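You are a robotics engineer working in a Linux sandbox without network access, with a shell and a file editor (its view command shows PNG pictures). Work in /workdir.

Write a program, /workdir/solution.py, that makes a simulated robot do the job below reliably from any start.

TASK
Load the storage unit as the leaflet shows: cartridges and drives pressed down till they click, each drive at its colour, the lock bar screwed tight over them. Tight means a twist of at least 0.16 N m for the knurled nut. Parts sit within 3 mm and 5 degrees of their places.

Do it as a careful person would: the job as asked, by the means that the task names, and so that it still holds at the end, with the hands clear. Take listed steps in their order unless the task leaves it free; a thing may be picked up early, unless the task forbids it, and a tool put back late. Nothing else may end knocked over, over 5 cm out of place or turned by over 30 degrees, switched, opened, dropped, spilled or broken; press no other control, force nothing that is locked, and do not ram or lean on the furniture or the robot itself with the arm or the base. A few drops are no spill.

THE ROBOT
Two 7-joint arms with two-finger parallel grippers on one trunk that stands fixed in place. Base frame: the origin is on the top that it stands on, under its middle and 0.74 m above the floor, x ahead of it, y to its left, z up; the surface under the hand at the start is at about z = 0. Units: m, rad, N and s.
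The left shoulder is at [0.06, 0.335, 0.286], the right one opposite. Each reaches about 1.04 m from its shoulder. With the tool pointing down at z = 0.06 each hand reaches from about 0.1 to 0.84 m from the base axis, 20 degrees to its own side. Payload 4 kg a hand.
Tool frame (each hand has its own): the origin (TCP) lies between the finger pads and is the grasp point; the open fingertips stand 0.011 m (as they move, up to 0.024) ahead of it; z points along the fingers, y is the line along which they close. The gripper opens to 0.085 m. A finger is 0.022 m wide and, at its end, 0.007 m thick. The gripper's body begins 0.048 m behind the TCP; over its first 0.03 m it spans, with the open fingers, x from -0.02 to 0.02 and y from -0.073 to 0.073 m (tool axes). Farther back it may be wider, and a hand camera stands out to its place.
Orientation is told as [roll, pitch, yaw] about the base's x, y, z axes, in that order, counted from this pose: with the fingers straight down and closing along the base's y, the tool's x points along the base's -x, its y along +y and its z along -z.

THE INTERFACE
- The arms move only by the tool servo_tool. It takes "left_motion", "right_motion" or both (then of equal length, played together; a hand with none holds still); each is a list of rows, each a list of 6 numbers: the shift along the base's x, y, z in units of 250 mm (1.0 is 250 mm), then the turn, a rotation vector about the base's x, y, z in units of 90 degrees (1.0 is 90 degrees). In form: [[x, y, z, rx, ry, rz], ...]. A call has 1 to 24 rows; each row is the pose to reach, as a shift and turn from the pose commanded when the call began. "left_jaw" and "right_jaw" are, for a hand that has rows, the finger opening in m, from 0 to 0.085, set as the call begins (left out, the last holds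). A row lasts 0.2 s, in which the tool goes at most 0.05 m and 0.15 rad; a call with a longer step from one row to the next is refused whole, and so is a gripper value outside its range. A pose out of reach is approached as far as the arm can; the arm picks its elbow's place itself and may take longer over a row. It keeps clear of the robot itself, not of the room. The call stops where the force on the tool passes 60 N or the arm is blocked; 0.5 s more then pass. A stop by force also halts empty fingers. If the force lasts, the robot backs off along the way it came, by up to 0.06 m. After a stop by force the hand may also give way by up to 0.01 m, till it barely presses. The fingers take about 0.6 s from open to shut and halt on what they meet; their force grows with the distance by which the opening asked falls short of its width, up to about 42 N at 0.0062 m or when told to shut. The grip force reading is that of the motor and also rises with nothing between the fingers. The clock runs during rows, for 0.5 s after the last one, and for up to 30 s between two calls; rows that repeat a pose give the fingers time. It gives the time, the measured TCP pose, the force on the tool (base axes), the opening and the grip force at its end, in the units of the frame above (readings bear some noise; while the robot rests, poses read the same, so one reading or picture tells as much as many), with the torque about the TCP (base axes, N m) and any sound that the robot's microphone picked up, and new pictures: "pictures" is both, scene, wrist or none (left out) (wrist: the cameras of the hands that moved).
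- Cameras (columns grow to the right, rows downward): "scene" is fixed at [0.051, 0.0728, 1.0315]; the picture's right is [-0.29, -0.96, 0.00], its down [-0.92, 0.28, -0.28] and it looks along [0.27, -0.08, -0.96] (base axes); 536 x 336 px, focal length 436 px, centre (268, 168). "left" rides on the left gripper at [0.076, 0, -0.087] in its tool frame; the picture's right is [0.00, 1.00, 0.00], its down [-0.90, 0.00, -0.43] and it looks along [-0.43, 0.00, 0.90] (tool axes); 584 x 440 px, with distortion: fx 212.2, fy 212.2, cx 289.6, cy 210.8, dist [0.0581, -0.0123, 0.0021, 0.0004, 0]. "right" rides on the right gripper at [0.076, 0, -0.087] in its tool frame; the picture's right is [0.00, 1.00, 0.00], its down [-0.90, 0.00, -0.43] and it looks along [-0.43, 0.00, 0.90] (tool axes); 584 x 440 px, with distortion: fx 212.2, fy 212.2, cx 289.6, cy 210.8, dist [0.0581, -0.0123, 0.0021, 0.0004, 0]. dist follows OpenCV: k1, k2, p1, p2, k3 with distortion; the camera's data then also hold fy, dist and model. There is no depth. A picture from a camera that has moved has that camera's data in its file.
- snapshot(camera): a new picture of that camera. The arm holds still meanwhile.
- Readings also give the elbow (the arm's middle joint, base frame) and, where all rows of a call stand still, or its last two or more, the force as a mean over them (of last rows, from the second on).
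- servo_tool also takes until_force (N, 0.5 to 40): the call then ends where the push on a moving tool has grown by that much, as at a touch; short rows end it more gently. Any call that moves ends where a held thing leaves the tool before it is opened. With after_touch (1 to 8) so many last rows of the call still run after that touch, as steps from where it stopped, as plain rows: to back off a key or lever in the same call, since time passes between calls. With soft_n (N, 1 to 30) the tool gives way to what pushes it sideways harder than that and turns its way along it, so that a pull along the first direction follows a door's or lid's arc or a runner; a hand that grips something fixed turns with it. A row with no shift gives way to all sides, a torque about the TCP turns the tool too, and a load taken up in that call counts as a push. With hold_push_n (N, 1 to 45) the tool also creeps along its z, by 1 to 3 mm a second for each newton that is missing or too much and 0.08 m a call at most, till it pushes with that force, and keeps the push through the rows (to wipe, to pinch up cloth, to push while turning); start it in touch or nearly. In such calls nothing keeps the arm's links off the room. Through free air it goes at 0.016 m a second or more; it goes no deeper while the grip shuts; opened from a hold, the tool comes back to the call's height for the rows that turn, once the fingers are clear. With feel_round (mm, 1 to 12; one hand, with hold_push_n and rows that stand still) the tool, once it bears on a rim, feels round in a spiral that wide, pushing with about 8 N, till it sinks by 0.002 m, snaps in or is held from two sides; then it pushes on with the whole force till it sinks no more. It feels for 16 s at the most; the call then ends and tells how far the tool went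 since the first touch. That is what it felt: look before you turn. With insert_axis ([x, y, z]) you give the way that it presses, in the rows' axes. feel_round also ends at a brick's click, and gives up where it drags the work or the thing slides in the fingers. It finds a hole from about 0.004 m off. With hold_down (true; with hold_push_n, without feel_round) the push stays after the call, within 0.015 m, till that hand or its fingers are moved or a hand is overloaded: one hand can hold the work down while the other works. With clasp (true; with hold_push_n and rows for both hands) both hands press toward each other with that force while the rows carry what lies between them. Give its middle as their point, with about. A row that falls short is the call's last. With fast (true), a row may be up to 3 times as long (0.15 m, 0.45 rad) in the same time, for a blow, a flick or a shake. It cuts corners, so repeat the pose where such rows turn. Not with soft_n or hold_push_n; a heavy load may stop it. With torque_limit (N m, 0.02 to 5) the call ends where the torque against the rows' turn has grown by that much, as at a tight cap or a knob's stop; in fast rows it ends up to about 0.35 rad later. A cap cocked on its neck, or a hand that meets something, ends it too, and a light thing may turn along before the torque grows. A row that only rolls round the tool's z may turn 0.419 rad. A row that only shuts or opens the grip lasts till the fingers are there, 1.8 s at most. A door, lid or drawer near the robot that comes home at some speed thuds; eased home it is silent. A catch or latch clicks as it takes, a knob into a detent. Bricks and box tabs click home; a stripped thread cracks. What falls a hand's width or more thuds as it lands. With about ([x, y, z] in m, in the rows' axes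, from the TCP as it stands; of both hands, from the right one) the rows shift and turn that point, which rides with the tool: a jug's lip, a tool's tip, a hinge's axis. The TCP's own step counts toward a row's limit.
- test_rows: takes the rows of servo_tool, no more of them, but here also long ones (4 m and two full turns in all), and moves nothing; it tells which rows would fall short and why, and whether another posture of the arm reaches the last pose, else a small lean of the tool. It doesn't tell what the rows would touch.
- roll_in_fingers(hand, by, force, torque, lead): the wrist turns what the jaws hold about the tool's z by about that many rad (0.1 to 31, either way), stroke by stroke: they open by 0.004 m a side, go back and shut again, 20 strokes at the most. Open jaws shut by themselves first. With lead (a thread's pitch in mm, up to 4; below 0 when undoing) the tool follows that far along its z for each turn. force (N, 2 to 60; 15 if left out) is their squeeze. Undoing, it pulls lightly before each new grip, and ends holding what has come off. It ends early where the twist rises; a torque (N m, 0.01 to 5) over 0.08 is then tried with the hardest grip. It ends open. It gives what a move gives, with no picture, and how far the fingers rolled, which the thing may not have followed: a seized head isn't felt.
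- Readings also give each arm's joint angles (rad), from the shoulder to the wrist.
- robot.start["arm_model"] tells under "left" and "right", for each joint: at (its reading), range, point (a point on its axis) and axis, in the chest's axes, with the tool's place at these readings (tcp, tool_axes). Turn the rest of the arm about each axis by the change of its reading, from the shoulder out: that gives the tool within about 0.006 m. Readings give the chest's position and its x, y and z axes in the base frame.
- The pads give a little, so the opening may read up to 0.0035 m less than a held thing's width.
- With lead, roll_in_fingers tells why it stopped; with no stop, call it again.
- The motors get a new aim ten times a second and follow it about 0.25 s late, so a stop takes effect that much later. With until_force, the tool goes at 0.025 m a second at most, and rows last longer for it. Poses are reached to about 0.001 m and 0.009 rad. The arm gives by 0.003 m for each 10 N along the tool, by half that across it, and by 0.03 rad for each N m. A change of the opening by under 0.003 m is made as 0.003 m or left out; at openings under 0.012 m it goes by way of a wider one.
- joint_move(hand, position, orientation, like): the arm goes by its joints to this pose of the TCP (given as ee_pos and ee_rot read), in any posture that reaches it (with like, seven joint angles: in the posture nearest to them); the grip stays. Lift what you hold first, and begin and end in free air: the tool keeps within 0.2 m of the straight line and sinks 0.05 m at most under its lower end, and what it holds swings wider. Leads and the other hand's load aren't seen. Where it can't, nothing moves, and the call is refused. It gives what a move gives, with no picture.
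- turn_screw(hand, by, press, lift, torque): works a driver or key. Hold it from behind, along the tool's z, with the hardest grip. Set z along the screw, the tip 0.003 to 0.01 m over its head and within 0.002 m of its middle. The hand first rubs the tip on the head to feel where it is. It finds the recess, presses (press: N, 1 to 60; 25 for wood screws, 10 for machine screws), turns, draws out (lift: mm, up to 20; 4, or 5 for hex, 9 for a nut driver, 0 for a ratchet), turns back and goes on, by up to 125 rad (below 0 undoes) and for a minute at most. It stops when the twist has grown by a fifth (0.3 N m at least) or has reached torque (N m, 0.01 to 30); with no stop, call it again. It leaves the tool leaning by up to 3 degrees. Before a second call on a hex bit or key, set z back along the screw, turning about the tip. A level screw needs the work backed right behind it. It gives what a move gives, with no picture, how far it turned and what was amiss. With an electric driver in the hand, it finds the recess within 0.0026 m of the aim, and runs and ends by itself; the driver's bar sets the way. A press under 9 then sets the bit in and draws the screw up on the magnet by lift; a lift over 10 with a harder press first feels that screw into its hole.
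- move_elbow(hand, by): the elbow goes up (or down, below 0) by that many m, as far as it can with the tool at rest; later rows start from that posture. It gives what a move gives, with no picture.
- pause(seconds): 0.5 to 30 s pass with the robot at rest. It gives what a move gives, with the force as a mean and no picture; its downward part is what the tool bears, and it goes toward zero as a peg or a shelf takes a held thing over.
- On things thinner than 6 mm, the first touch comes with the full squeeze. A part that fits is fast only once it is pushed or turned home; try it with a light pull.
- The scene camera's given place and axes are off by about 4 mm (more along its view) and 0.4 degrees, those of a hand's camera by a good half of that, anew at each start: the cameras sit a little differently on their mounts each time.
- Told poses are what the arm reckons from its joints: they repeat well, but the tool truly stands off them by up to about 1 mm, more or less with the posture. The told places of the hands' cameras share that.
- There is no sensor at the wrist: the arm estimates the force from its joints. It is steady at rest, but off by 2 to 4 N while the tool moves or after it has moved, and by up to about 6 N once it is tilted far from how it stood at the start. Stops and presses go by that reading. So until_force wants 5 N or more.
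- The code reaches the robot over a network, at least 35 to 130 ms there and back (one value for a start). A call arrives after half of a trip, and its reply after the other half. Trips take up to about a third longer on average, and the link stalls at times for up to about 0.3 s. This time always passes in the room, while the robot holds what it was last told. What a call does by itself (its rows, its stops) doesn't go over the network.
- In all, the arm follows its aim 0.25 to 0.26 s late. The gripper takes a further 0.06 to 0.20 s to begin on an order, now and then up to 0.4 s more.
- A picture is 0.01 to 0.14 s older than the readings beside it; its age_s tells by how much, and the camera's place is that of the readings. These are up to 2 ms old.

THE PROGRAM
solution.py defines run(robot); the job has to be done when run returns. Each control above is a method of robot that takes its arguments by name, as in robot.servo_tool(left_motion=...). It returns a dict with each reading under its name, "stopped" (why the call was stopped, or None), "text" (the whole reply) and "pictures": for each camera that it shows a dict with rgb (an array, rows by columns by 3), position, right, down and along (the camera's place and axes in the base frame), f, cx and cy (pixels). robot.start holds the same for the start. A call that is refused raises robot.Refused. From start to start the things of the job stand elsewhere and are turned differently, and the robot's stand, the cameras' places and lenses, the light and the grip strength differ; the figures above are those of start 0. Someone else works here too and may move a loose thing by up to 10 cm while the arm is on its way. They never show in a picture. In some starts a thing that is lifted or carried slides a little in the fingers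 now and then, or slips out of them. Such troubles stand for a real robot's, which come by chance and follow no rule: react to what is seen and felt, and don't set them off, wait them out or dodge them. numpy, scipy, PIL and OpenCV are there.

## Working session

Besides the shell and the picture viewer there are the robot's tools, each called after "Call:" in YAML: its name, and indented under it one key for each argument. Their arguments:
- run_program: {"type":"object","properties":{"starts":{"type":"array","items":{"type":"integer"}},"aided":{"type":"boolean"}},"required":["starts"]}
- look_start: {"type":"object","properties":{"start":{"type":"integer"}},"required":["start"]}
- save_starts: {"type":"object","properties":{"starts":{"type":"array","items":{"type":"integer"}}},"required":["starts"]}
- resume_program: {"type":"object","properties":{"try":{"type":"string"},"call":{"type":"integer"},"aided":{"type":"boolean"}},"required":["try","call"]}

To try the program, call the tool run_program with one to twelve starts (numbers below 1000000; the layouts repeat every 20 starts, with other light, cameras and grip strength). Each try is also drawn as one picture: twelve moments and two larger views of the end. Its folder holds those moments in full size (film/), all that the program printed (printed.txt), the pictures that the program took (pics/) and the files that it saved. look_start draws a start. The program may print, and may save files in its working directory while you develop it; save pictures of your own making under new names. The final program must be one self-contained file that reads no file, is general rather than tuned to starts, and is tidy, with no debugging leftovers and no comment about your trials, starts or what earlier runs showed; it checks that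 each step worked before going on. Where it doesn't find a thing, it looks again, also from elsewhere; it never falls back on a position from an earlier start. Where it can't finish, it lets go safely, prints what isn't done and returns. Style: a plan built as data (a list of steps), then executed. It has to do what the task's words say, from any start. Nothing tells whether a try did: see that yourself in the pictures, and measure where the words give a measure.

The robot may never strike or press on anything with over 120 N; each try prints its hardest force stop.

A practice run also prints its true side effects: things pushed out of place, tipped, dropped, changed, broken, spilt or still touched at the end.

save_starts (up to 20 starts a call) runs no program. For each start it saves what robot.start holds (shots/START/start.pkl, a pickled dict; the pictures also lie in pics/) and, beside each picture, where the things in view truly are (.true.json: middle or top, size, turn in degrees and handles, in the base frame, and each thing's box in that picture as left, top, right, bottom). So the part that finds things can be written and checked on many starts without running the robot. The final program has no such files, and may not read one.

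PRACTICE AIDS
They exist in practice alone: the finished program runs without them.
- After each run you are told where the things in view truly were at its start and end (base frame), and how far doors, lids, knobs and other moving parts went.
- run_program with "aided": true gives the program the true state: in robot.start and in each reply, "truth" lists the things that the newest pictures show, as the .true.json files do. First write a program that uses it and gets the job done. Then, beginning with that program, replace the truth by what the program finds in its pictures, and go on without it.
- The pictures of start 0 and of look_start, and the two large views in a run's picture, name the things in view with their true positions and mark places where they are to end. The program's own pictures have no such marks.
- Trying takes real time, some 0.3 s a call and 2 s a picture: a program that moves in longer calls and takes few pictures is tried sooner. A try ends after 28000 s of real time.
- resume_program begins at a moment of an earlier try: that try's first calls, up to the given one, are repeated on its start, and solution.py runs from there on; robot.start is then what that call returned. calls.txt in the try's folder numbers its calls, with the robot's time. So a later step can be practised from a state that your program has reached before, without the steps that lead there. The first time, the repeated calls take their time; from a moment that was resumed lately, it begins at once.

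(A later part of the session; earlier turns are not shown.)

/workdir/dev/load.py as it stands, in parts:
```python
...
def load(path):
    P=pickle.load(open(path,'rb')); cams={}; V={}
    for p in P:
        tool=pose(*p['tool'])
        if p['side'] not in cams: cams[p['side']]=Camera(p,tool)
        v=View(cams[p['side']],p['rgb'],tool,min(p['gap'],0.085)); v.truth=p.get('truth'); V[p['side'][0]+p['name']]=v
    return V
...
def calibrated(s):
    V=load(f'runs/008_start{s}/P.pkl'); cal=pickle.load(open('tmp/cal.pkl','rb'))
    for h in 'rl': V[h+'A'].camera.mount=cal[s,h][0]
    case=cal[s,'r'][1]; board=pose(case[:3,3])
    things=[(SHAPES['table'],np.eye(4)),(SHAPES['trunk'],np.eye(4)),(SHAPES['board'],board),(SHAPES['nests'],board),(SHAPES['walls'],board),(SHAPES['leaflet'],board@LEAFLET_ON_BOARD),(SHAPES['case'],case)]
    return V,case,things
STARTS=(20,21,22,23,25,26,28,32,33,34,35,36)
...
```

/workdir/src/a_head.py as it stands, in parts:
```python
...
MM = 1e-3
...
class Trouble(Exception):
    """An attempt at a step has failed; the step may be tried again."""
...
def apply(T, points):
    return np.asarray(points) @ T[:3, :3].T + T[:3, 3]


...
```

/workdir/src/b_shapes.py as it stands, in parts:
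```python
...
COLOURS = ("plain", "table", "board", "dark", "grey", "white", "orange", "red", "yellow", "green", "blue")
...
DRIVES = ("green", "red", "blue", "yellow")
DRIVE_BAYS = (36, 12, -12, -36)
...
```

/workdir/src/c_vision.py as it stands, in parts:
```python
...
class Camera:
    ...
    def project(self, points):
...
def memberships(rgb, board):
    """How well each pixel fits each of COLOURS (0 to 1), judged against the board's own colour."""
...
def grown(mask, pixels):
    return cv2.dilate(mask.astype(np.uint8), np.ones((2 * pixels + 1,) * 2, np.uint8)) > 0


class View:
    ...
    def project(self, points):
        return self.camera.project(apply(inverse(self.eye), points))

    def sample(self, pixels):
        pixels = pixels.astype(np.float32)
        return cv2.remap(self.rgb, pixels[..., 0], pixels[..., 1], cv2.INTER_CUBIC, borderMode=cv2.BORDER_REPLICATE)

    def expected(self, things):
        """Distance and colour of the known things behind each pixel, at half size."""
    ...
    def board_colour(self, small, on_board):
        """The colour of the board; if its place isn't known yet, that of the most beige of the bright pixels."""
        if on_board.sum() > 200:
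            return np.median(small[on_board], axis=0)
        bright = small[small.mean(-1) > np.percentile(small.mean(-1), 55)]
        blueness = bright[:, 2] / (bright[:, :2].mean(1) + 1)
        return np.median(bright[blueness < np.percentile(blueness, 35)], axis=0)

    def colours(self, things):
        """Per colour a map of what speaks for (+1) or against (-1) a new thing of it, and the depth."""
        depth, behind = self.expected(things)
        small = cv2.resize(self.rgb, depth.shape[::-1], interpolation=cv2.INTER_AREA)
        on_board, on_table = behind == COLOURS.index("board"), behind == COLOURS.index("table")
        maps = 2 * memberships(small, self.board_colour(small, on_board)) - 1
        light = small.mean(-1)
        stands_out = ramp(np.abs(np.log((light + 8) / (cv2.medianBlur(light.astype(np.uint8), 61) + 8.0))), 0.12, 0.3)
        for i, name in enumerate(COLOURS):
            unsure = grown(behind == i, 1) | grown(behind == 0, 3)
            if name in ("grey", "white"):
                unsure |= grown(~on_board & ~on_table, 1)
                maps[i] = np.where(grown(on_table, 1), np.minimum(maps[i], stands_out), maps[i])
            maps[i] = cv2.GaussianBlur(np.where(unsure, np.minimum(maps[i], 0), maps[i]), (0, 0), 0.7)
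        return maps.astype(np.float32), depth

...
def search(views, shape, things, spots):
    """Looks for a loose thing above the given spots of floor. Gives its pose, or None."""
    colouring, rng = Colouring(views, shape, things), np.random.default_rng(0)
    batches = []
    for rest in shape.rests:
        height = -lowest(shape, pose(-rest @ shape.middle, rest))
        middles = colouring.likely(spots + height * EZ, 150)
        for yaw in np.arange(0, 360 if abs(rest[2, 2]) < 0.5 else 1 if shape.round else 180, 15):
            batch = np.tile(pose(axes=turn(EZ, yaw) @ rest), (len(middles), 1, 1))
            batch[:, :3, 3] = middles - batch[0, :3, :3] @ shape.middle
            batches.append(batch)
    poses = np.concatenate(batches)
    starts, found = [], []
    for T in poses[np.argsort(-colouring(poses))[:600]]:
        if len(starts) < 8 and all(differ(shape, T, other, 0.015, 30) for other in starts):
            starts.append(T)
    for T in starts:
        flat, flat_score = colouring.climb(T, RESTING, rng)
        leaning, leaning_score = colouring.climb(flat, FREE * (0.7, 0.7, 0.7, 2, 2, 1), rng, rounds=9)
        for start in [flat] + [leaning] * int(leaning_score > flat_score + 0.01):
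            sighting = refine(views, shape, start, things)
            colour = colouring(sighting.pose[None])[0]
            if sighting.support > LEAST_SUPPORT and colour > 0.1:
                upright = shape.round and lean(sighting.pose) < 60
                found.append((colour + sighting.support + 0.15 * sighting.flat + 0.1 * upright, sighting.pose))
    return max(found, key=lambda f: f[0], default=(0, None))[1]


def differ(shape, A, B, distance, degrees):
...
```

View /workdir/tmp/a.png

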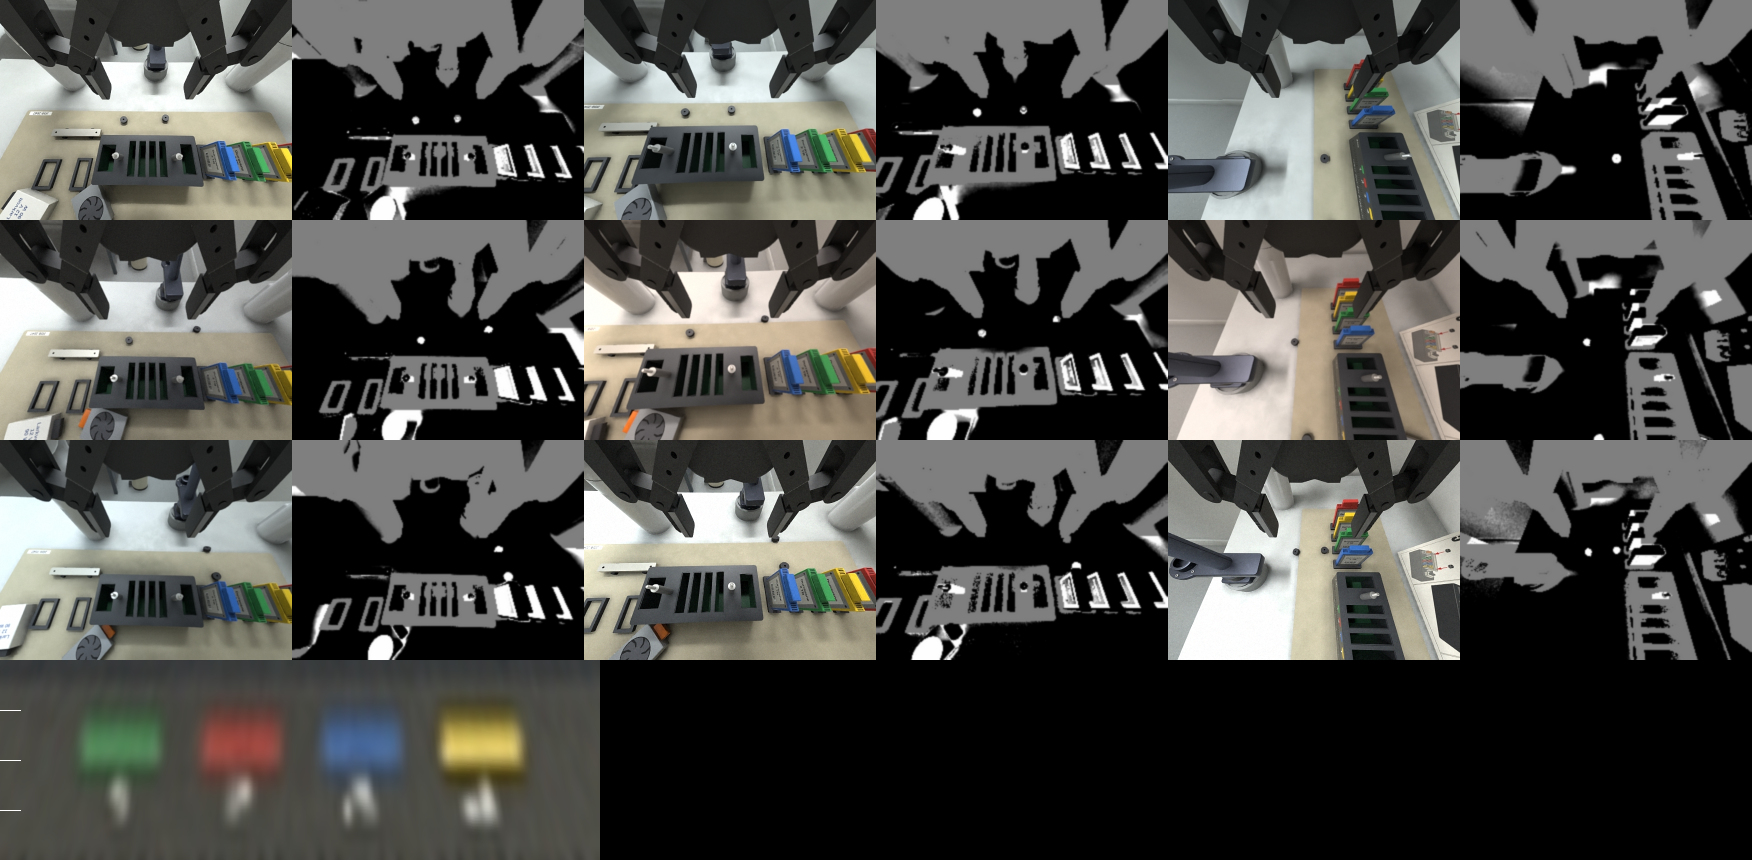

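```bash
cd /workdir && python3 - <<'E'
s=open('src/c_vision.py').read()
s=s.replace('''            if name in ("grey", "white"):
                unsure |= grown(~on_board & ~on_table, 1)
                maps[i]''','''            if name in ("dark", "grey", "white"):
                unsure |= grown(~(on_board | on_table | (behind == COLOURS.index("dark"))), 1)
            if name in ("dark", "grey"):
                unsure |= grown(behind == COLOURS.index("dark"), 1)
            if name in ("grey", "white"):
                maps[i]''')
s=s.replace('''sighting.flat + 0.1 * upright, sighting.pose))
''','''sighting.flat + 0.1 * upright, sighting.pose))
                if sighting.flat and sighting.support > 0.85 and colour > 0.3 and (upright or not shape.round):
                    return sighting.pose
''')
s=s.rstrip('\n')+'''


def read_labels(view, case, things):
    """The colours of the drive bays' labels on the case's front, in the order of DRIVE_BAYS."""
    depth, behind = view.expected(things)
    small = cv2.resize(view.rgb, depth.shape[::-1], interpolation=cv2.INTER_AREA)
    patches = np.array([[(-52, y + dy, z) for dy in (-4, 0, 4) for z in (72, 75)] for y in DRIVE_BAYS]) * MM
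    board = view.board_colour(small, behind == COLOURS.index("board"))
    votes = memberships(view.sample(view.project(apply(case, patches))).clip(0), board).mean(-1)
    votes = votes[[COLOURS.index(colour) for colour in DRIVES]]
    order = [DRIVES[i] for i in votes.argmax(0)]
    if votes.max(0).min() < 0.3 or len(set(order)) < len(DRIVES):
        raise Trouble("the colours of the bays can't be read")
    return order
'''
open('src/c_vision.py','w').write(s)
E
(python3 tmp/t3.py 20,21,22,23,25,26 > tmp/o1.txt &  python3 tmp/t3.py 28,32,33,34,35,36 > tmp/o2.txt; wait); cat tmp/o1.txt tmp/o2.txt
python3 - <<'E'
exec(open('dev/load.py').read())
for s in STARTS:
    V,case,things=calibrated(s)
    for k in ('rD','lF'):
        try: print(s,k,read_labels(V[k],case,things),end=' ')
        except Trouble as t: print(s,k,t,end=' ')
    print()
E
```

```text
20 | gre 0.9 0d 0.89 | red 1.3 1d 0.95 | blu 1.0 0d 0.93 | yel 0.9 1d 0.97 | fan 0.8 1d 0.80 | pow 0.2 0d 0.88 | bar 1.3 0d 0.90 | nut 0.6 0d 0.97 | nut 1.0 0d 0.97 23s
21 | gre 1.1 1d 0.88 | red 0.7 1d 0.89 | blu 1.4 1d 0.87 | yel 0.7 0d 0.92 | fan 0.2 0d 0.71 | pow 0.2 0d 0.84 | bar 0.6 0d 0.89 | nut 0.9 0d 0.97 | nut 0.8 0d 0.97 25s
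22 nut 1 NONE nut 2 NONE | gre 0.7 0d 0.87 | red 0.5 0d 0.96 | blu 0.5 0d 0.93 | yel 0.5 0d 0.95 | fan 0.2 0d 0.81 | pow 0.1 0d 0.84 | bar 0.1 0d 0.92 30s
23 | gre 1.6 0d 0.90 | red 1.8 0d 0.97 | blu 2.0 1d 0.92 | yel 1.9 0d 0.95 | fan 0.1 0d 0.88 | pow 0.1 0d 0.84 | bar 0.9 0d 0.88 | nut 1.5 0d 0.81 | nut 2.0 0d 0.75 25s
25 nut 1 NONE nut 2 NONE | gre 0.3 1d 0.72 | red 0.7 1d 0.78 | blu 0.4 0d 0.81 | yel 0.3 1d 0.78 | fan 0.4 0d 0.69 | pow 0.2 0d 0.88 | bar 0.2 0d 0.88 32s
26 nut 1 NONE nut 2 NONE | gre 1.0 1d 0.90 | red 1.5 1d 0.97 | blu 0.8 1d 0.95 | yel 1.3 1d 0.99 | fan 0.5 0d 0.72 | pow 0.4 0d 0.82 | bar 0.2 0d 0.89 25s
28 nut 1 NONE nut 2 NONE | gre 0.4 1d 0.88 | red 1.1 0d 0.94 | blu 0.1 0d 0.90 | yel 0.8 0d 0.99 | fan 1.1 0d 0.74 | pow 0.2 0d 0.86 | bar 0.1 0d 0.90 25s
32 nut 1 NONE nut 2 NONE | gre 3.4 2d 0.82 | red 2.0 0d 0.96 | blu 1.8 0d 0.94 | yel 1.7 0d 0.95 | fan 0.2 0d 0.80 | pow 0.1 0d 0.87 | bar 0.3 0d 0.89 23s
33 | gre 0.8 1d 0.84 | red 0.9 0d 0.93 | blu 0.7 1d 0.91 | yel 0.9 0d 0.95 | fan 1.3 0d 0.78 | pow 0.1 0d 0.88 | bar 0.6 0d 0.90 | nut 0.4 0d 0.96 | nut 0.4 0d 0.97 21s
34 nut 1 NONE nut 2 NONE | gre 0.5 0d 0.79 | red 0.8 1d 0.88 | blu 0.2 1d 0.91 | yel 0.8 1d 0.94 | fan 0.4 0d 0.81 | pow 0.1 0d 0.90 | bar 0.3 0d 0.88 25s
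35 | gre 0.3 0d 0.90 | red 0.5 0d 0.97 | blu 0.5 1d 0.94 | yel 0.5 0d 0.98 | fan 0.1 1d 0.58 | pow 0.2 0d 0.81 | bar 1.4 13d 0.95 L | nut 0.2 0d 0.98 | nut 4.0 0d 0.74 29s
36 nut 1 NONE nut 2 NONE | gre 1.9 0d 0.86 | red 2.4 1d 0.93 | blu 1.1 0d 0.95 | yel 1.8 1d 0.98 | fan 1.1 0d 0.74 | pow 0.1 0d 0.85 | bar 0.7 0d 0.83 28s
20 rD ['green', 'red', 'blue', 'yellow'] 20 lF ['green', 'red', 'blue', 'yellow'] 
21 rD ['green', 'red', 'blue', 'yellow'] 21 lF ['green', 'red', 'blue', 'yellow'] 
22 rD ['green', 'red', 'blue', 'yellow'] 22 lF ['green', 'red', 'blue', 'yellow'] 
23 rD ['green', 'red', 'blue', 'yellow'] 23 lF ['green', 'red', 'blue', 'yellow'] 
25 rD ['green', 'red', 'blue', 'yellow'] 25 lF the colours of the bays can't be read 
26 rD ['green', 'red', 'blue', 'yellow'] 26 lF the colours of the bays can't be read 
28 rD ['green', 'red', 'blue', 'yellow'] 28 lF the colours of the bays can't be read 
32 rD ['green', 'red', 'blue', 'yellow'] 32 lF the colours of the bays can't be read 
33 rD ['green', 'red', 'blue', 'yellow'] 33 lF ['green', 'red', 'blue', 'yellow'] 
34 rD ['green', 'red', 'blue', 'yellow'] 34 lF ['green', 'red', 'blue', 'yellow'] 
35 rD ['green', 'red', 'blue', 'yellow'] 35 lF ['green', 'red', 'blue', 'yellow'] 
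36 rD ['green', 'red', 'blue', 'yellow'] 36 lF the colours of the bays can't be read 
```

```bash
cd /workdir && cat build.sh && wc -l src/*.py dev/*.py && cat src/a_head.py src/b_shapes.py
```

```text
#!/bin/sh
# joins the sources; extra files (experiments) may be given as arguments
cd /workdir && python3 - "$@" <<'P'
import glob,sys
files=sorted(glob.glob('src/[a-z]_*.py'))+sys.argv[1:]
open('solution.py','w').write('\n\n\n'.join(open(f).read().strip('\n') for f in files)+'\n')
P
  105 src/a_head.py
  311 src/b_shapes.py
  370 src/c_vision.py
   33 src/d_arm.py
   47 src/e_grips.py
   43 dev/base.py
   44 dev/load.py
   80 dev/meas.py
    7 dev/short.py
   16 dev/vis0.py
 1056 total
"""Loads the storage unit: two cartridges, four drives, the lock bar and its two nuts.

Every thing is a small model made of boxes and cylinders. The hand cameras find a thing
by its colours and then fit its edges to the picture; grips and set-down places are
chosen by their clearance in that model and by the arm's reach.
Units are metres and radians, except where a name or a comment says mm or degrees.
"""
import functools
import itertools
import warnings
from collections import namedtuple

import cv2
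import numpy as np
from scipy.spatial.transform import Rotation

MM = 1e-3
EX, EY, EZ = np.eye(3)
DOWN = np.diag([-1.0, 1.0, -1.0])


class Trouble(Exception):
    """An attempt at a step has failed; the step may be tried again."""


# ---------------------------------------------------------------- poses

def pose(position=(0, 0, 0), axes=np.eye(3)):
    T = np.eye(4)
    T[:3, :3], T[:3, 3] = axes, position
    return T


def rotation(vector):
    return cv2.Rodrigues(np.asarray(vector, float))[0]


def turn(axis, degrees):
    return rotation(unit(axis) * np.radians(degrees))


def unit(v):
    return v / (np.linalg.norm(v, axis=-1, keepdims=True) + 1e-20)


def inverse(T):
    return pose(-T[:3, :3].T @ T[:3, 3], T[:3, :3].T)


def apply(T, points):
    return np.asarray(points) @ T[:3, :3].T + T[:3, 3]


def shifted(T, by):
    return pose(T[:3, 3] + by, T[:3, :3])


def twisted(T, twist, about):
    """T shifted by twist[:3] and turned by the rotation vector twist[3:] about a point."""
    R = rotation(twist[3:])
    return pose(about + twist[:3] + R @ (T[:3, 3] - about), R @ T[:3, :3])


def rotation_between(A, B):
    return cv2.Rodrigues(B[:3, :3] @ A[:3, :3].T)[0].ravel()


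def apart(A, B):
    """Distance (m) and angle (degrees) between two poses."""
    return np.linalg.norm(A[:3, 3] - B[:3, 3]), np.degrees(np.linalg.norm(rotation_between(A, B)))


def path_through(poses, step, turn_step):
    """Poses along the straight ways from the first pose through the others."""
    path = []
    for A, B in zip(poses, poses[1:]):
        twist = np.r_[B[:3, 3] - A[:3, 3], rotation_between(A, B)]
        count = int(max(np.linalg.norm(twist[:3]) / step, np.linalg.norm(twist[3:]) / turn_step)) + 1
        path += [twisted(A, twist * (i + 1) / count, A[:3, 3]) for i in range(count)]
    return path


def swing(a, b):
    """The least rotation that takes the unit vector a to b."""
    axis = np.cross(a, b) + 1e-9 * np.cross(a, (1, 2, 3))
    return turn(axis, np.degrees(np.arctan2(np.linalg.norm(axis), a @ b)))


def angle(a, b):
    return np.degrees(np.arccos(np.clip(a @ b, -1, 1)))


def heading(T):
    return np.degrees(np.arctan2(T[1, 0], T[0, 0]))


def lean(T):
    """Degrees between a pose's z and straight up."""
    return angle(T[:3, 2], EZ)


def tool_down(position, yaw):
    return pose(position, turn(EZ, yaw) @ DOWN)


# ---------------------------------------------------------------- models of the things

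COLOURS = ("plain", "table", "board", "dark", "grey", "white", "orange", "red", "yellow", "green", "blue")


class Shape:
    """Solids with sampled edges and faces. The builders take mm."""

    def __init__(self, rests=(), flips=()):
        self.rests = rests              # orientations in which the thing can lie
        self.flips = [np.eye(4), *flips]  # poses that it is symmetric under
        self.round = False
        self.solids = []                # (low corner, high corner, colour)
        self.cylinders = []             # (foot, top, radius, solid)
        self.edges = np.zeros((0, 13))  # point, tangent, normals of its two faces, solid
        self.skin = np.zeros((0, 8))    # point, normal, area, colour
        self.pinches = []               # (frame between two faces that face along its y, size in it, bonus)

    def block(self, low, high, colour="plain"):
        """A box that only hides things and stands in the way."""
        low, high = np.minimum(low, high) * MM, np.maximum(low, high) * MM
        self.solids.append((low, high, colour))
        corners = np.array([s[:2] for s in self.solids]).reshape(-1, 3)
        self.low, self.high = corners.min(0), corners.max(0)
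        self.middle = (self.low + self.high) / 2
        return self

    def box(self, low, high, colour, step=8, trim=2, weight=1.0):
        self.block(low, high, colour)
        ends, axes = np.array([low, high], float), np.eye(3)
        for i, j, k in ((0, 1, 2), (1, 2, 0), (2, 0, 1)):
            for a, b in itertools.product((0, 1), repeat=2):
                line = ends.copy()
                line[:, j], line[:, k] = ends[a, j], ends[b, k]
                self.line(*line, (2 * a - 1) * axes[j], (2 * b - 1) * axes[k], trim)
            size = ends[1] - ends[0]
            counts = np.maximum(2, np.round(size / step)).astype(int)
            u, v = np.meshgrid(*[ends[0, m] + (np.arange(counts[m]) + 0.5) * size[m] / counts[m] for m in (j, k)])
            for a in (0, 1):
                points = ends[a, i] * axes[i] + np.outer(u, axes[j]) + np.outer(v, axes[k])
                self.cover(points, (2 * a - 1) * axes[i], weight * size[j] * size[k] / u.size, colour)
        return self

    def cylinder(self, centre, radius, foot, top, colour):
        x, y = centre
        self.block((x - radius, y - radius, foot), (x + radius, y + radius, top), colour)
        self.cylinders.append((np.array([x, y, foot]) * MM, np.array([x, y, top]) * MM, radius * MM, len(self.solids) - 1))
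        out = spokes(12)
        for z, normal in ((foot, -EZ), (top, EZ)):
            self.ring((x, y, z), radius, normal, rim=True)
            for r in (0.5 * radius, 0.85 * radius):
                self.cover(np.array([x, y, z]) + r * out, normal, np.pi * radius ** 2 / 24, colour)
            level = z - normal[2] * (top - foot) / 4
            self.cover(np.array([x, y, level]) + radius * out, out, np.pi * radius * (top - foot) / 12, colour)
        return self

    def line(self, a, b, normal, other, trim=1.5):
        a, b = np.asarray(a, float), np.asarray(b, float)
        length = np.linalg.norm(b - a)
        along = np.linspace(trim, length - trim, max(3, int(length / 2.5)))
        self._edge(a + np.outer(along, unit(b - a)), unit(b - a), normal, other)

    def ring(self, centre, radius, normal, rim=False):
        out = spokes(int(np.clip(4 * radius, 12, 40))) @ swing(EZ, np.abs(normal)).T
        self._edge(np.asarray(centre) + radius * out, np.cross(normal, out), normal, out if rim else normal)
        return self

    def _edge(self, points, tangent, normal, other):
        columns = [np.broadcast_to(v, points.shape) for v in (points * MM, tangent, normal, other)]
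        self.edges = np.vstack([self.edges, np.c_[np.hstack(columns), np.full(len(points), len(self.solids) - 1)]])

    def cover(self, points, normal, area, colour):
        rest = np.tile([area * MM * MM, COLOURS.index(colour)], (len(points), 1))
        self.skin = np.vstack([self.skin, np.hstack([points * MM, np.broadcast_to(normal, points.shape), rest])])

    def pinch(self, middle, axes, size, bonus=0.0):
        for flip in (np.eye(4), HALF_TURN):
            self.pinches.append((pose(np.array(middle) * MM, axes) @ flip, np.array(size) * MM, bonus))

    def corners(self):
        return np.array([c for low, high, _ in self.solids for c in itertools.product(*zip(low, high))])

    def hull(self):
        """Points all over the surface, for clearance checks."""
        return np.vstack([self.skin[:, :3], self.edges[::2, :3]])

    def like(self, T, wanted):
        """Of the poses that put the thing where T does, the one turned most like `wanted`."""
        if self.round:
            return pose(T[:3, 3], swing(wanted[:3, 2], T[:3, 2]) @ wanted[:3, :3])
        return max((T @ flip for flip in self.flips), key=lambda F: np.trace(F[:3, :3].T @ wanted[:3, :3]))


def spokes(count):
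    t = np.arange(count) * 2 * np.pi / count
    return np.c_[np.cos(t), np.sin(t), 0 * t]


HALF_TURN = pose(axes=turn(EZ, 180))


def overturned(height):
    return pose((0, 0, height * MM), turn(EY, 180))


def plug_shape(body, handle, colour, handle_colour):
    """A cartridge or drive: x across its width, z from its foot up to its handle."""
    shape = Shape(rests=(np.eye(3), turn(EX, 90), turn(EY, 90)), flips=[HALF_TURN])
    (w, t, h), (hw, ht, hh) = body, handle
    shape.box((-w / 2, -t / 2, 0), (w / 2, t / 2, h), colour)
    skin = shape.skin
    under = (np.abs(skin[:, :2]) < np.array([hw, ht]) / 2 * MM).all(1) & (skin[:, 5] > 0)
    shape.skin = skin[~under]
    shape.box((-hw / 2, -ht / 2, h), (hw / 2, ht / 2, h + hh), handle_colour, step=6, weight=3)
    shape.skin = shape.skin[(shape.skin[:, 5] >= 0) | (shape.skin[:, 2] < h * MM / 2)]
    for (width, thickness, height), foot in ((body, 0), (handle, h)):
        shape.pinch((0, 0, foot + height / 2), turn(EZ, 90), (thickness, width, height), bonus=0.2)
        shape.pinch((0, 0, foot + height / 2), np.eye(3), (width, thickness, height))
    return shape


def repaint(shape, chosen, colour):
    """Gives another colour to a patch of both broad faces; `chosen` takes x and z in mm."""
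    skin = shape.skin
    skin[(np.abs(skin[:, 4]) > 0.5) & chosen(skin[:, 0] / MM, skin[:, 2] / MM), 7] = COLOURS.index(colour)
    return shape


def fan_shape():
    shape = plug_shape((61.6, 25.8, 89.6), (33.4, 11.8, 14.2), "grey", "orange")
    return repaint(shape, lambda x, z: np.hypot(x, z - 54) < 25, "plain")


def drive_shape(colour):
    shape = plug_shape((73.2, 14.2, 100), (43.2, 13, 15), colour, colour)
    return repaint(shape, lambda x, z: (np.abs(x) < 33) & (z > 4) & (z < 96), "plain")


POSTS = (60, -60)           # along the case's y, mm
BOARD_TOP, CASE_TOP, SEAT, SHOULDER, STUD_TOP = 6 * MM, 86 * MM, 16 * MM, 133 * MM, 150 * MM
BAR_HEIGHT, NUT_HEIGHT, THREAD_PITCH = 10 * MM, 14 * MM, 0.8
DRIVES = ("green", "red", "blue", "yellow")
DRIVE_BAYS = (36, 12, -12, -36)
CARTRIDGE_BAYS = {"fan": 92, "power": -92}


def bar_shape():
    shape = Shape(rests=(np.eye(3), turn(EY, 90)), flips=[HALF_TURN, overturned(10), overturned(10) @ HALF_TURN])
    shape.box((-11, -72, 0), (11, 72, 10), "white", step=6, trim=3)
    for y in POSTS:
        shape.ring((0, y, 10), 2.3, EZ).ring((0, y, 0), 2.3, -EZ)
    shape.pinch((0, 0, 5), turn(EZ, 90), (144, 22, 10))
    shape.pinch((0, 0, 5), turn(EY, 90) @ turn(EZ, 90), (144, 10, 22))
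    return shape


def nut_shape():
    """A knurled head on a narrower collar."""
    shape = Shape(rests=(np.eye(3), turn(EX, 90), turn(EX, 180)))
    shape.round = True
    for yaw in range(0, 180, 15):
        shape.pinch((0, 0, 9), turn(EZ, yaw), (8, 23.6, 10))
    shape.cylinder((0, 0), 8, 0, 4, "dark").ring((0, 0, 0), 2.3, -EZ)
    return shape.cylinder((0, 0), 11.8, 4, 14, "dark").ring((0, 0, 14), 2.3, EZ)


def case_shape():
    """The origin is on the table under the case's middle; its labelled front faces -x."""
    shape = Shape(rests=(np.eye(3),))
    shape.box((-52, -116, 6), (52, 116, 86), "dark", step=16, trim=7)
    shape.edges = shape.edges[shape.edges[:, 2] > 85 * MM]
    bays = [(y, 74.7, 15.7) for y in DRIVE_BAYS] + [(92, 62.7, 26.6), (-92, 56.7, 32.6)]
    for (y, length, width), inward in itertools.product(bays, (EX, -EX, EY, -EY)):
        half = np.array([length, width, 0]) / 2
        middle, along = np.array([0, y, 84.5]) - inward * half, np.abs(np.cross(inward, EZ)) * half
        # A bay has a sunken rim; seen from beyond it, the lip above that rim is the edge.
        sight, lip = unit(1.5 * inward + 0.85 * EZ), middle - 0.85 * inward + 1.5 * EZ
        shape.line(middle - along, middle + along, sight, sight)
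        shape.line(lip - along, lip + along, -sight, -sight)
    for y in POSTS:
        shape.block((-6, y - 6, 86), (6, y + 6, 133), "white").block((-3, y - 3, 133), (3, y + 3, 150), "white")
    return shape


def board_shape():
    """The job board. Its origin is on the table under its middle."""
    shape = Shape().block((-160, -420, -1), (160, 420, 6), "board")
    for out, along in ((EX, EY), (-EX, EY), (EY, EX), (-EY, EX)):
        middle, half = out * (160, 420, 0) + 6 * EZ, along * (150, 410, 0)
        shape.line(middle - half, middle + half, EZ, EZ)
    return shape


def nests_shape():
    """The nests and the bar's rests on the board."""
    shape = Shape()
    nests = [(35, -180, 62, 26), (35, -270, 56, 32)] + [(0, y, 74, 15) for y in (164, 216, 268, 320)]
    for (x, y, length, width), s in itertools.product(nests, (1, -1)):
        a, b = length / 2 + 1.2, width / 2 + 1.2
        shape.block((x + s * a, y - b - 6.5, 6), (x + s * (a + 6.5), y + b + 6.5, 15), "dark")
        shape.block((x - a, y + s * b, 6), (x + a, y + s * (b + 6.5), 15), "dark")
    for y in (-258, -182):
        shape.block((-93, y - 6, 6), (-57, y + 6, 15), "dark")
    return shape


def leaflet_shape():
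    """The leaning sheet, with some room for its sideways place, from its foot on the table."""
    return Shape().block((0, -255, 0), (150, 255, 300))


def walls_shape():
    """What lies behind and left of the board and is to be kept clear of."""
    return Shape().block((360, -900, 0), (600, 900, 1200)).block((-500, 630, 0), (600, 900, 1200))


def trunk_shape():
    """The camera mast and the two arm bases."""
    shape = Shape().block((-50, -50, 0), (50, 50, 70)).block((-200, -28, 0), (62, 28, 125))
    for y in (335, -335):
        shape.block((10, y - 55, 0), (110, y + 55, 340))
    return shape


LEAFLET_ON_BOARD = pose((174 * MM, 0, 0), turn(EY, 27))
SHAPES = {"case": case_shape(), "board": board_shape(), "nests": nests_shape(), "leaflet": leaflet_shape(),
          "walls": walls_shape(), "trunk": trunk_shape(),
          "table": Shape().block((-300, -900, -50), (900, 900, 0), "table"),
          "fan": fan_shape(), "power": plug_shape((55.6, 31.8, 89.6), (33.4, 11.8, 14.2), "white", "dark"),
          "bar": bar_shape(), "nut 1": nut_shape(), "nut 2": nut_shape(),
          **{colour: drive_shape(colour) for colour in DRIVES}}
FULL_OPENING = 0.085


def fingertip(opening):
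    """How far the fingertips stand ahead of the TCP; the linkage swings them out as they shut."""
    return np.sqrt(0.0571 ** 2 - (opening / 2 - 0.005) ** 2) - 0.0327


def gripper_boxes(opening):
    """Palm, wrist, fingers and linkage in the tool's frame: corners and a spacing for points, in mm."""
    y, tip = opening / 2 / MM, fingertip(opening) / MM
    knuckle, elbow = y + 32, max(y + 32, 63 + 0.13 * y)
    boxes = [((-19, -42, -98), (19, 42, -49), 9), ((-42, -42, -135), (42, 42, -94), 17),
             ((-52, -52, -360), (52, 52, -130), 35)]
    for s in (1, -1):
        boxes += [((-11, s * y, tip - 38), (11, s * (y + 7), tip), 6),
                  ((-8, s * (y + 7), tip - 44), (8, s * (y + 13.5), tip - 6), 8),
                  ((-18, s * y, tip - 46), (18, s * (y + 14), tip - 36), 10),
                  ((-19, s * min(y, 22), -85), (19, s * (y + 14), tip - 46), 14),
                  ((-14, s * y, tip - 60), (14, s * (0.7 * knuckle + 0.3 * elbow), tip - 43), 10),
                  ((-15, s * 22, tip - 75), (15, s * (0.3 * knuckle + 0.7 * elbow), tip - 60), 15),
                  ((-15, s * 22, tip - 104), (15, s * elbow, tip - 75), 15)]
    return boxes


def gripper_shape(opening):
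    shape = Shape()
    for low, high, _ in gripper_boxes(opening):
        shape.block(low, high)
    return shape


@functools.lru_cache(maxsize=None)
def gripper_points(opening, width):
    """Points on the gripper and its camera, as wide as at `opening` and as long as when shut on `width`."""
    points = []
    for low, high, step in gripper_boxes(opening) + [((42, -28, -130), (100, 28, -75), 15)]:
        lines = [np.linspace(a, b, int(np.ceil(abs(b - a) / step)) + 1) for a, b in zip(low, high)]
        grid = np.stack(np.meshgrid(*lines), -1).reshape(-1, 3)
        points.append(grid[(np.isclose(grid, low) | np.isclose(grid, high)).any(1)])
    return np.vstack(points) * MM + (fingertip(width) - fingertip(opening)) * EZ


def ray_depth(origin, rays, low, high):
    """How far rays go till they enter a box; infinite where they miss it."""
    with np.errstate(divide="ignore", invalid="ignore"):
        a, b = (low - origin) / rays, (high - origin) / rays
    near, far = np.minimum(a, b).max(-1), np.maximum(a, b).min(-1)
    return np.where(np.maximum(near, 0) < far, np.maximum(near, 0), np.inf)


def clearance(points, poses, things, enough=0.01):
    """For each pose of a set of points: their least distance to the things, up to `enough`; below 0 inside one."""
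    poses, points = np.reshape(poses, (-1, 4, 4)), points.astype(np.float32)
    least = np.full(len(poses), enough)
    for (shape, T), first in itertools.product(things, range(0, len(poses), 200)):
        local = (inverse(T) @ poses[first:first + 200]).astype(np.float32)
        x, y, z = (local[:, :3, :3] @ points.T + local[:, :3, 3:]).transpose(1, 0, 2)
        (x0, y0, z0), (x1, y1, z1) = shape.low - enough, shape.high + enough
        near = np.nonzero((x > x0) & (x < x1) & (y > y0) & (y < y1) & (z > z0) & (z < z1))
        if len(near[0]):
            local, distances = np.array([x[near], y[near], z[near]]), []
            for low, high, _ in shape.solids:
                d = np.maximum(low[:, None] - local, local - high[:, None])
                distances.append(np.linalg.norm(np.maximum(d, 0), axis=0) + np.minimum(d.max(0), 0))
            np.minimum.at(least, first + near[0], np.min(distances, axis=0))
    return least


def floor_under(points, things):
    """The height of the highest surface under each point."""
    tops = np.zeros(len(points))
    above = np.c_[points[:, :2], np.full(len(points), 0.2)]
    for shape, T in things:
        origins, down = apply(inverse(T), above), -T[2, :3] + 1e-9
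        for low, high, _ in shape.solids:
            tops = np.maximum(tops, 0.2 - ray_depth(origins, down, low, high))
    return tops
```

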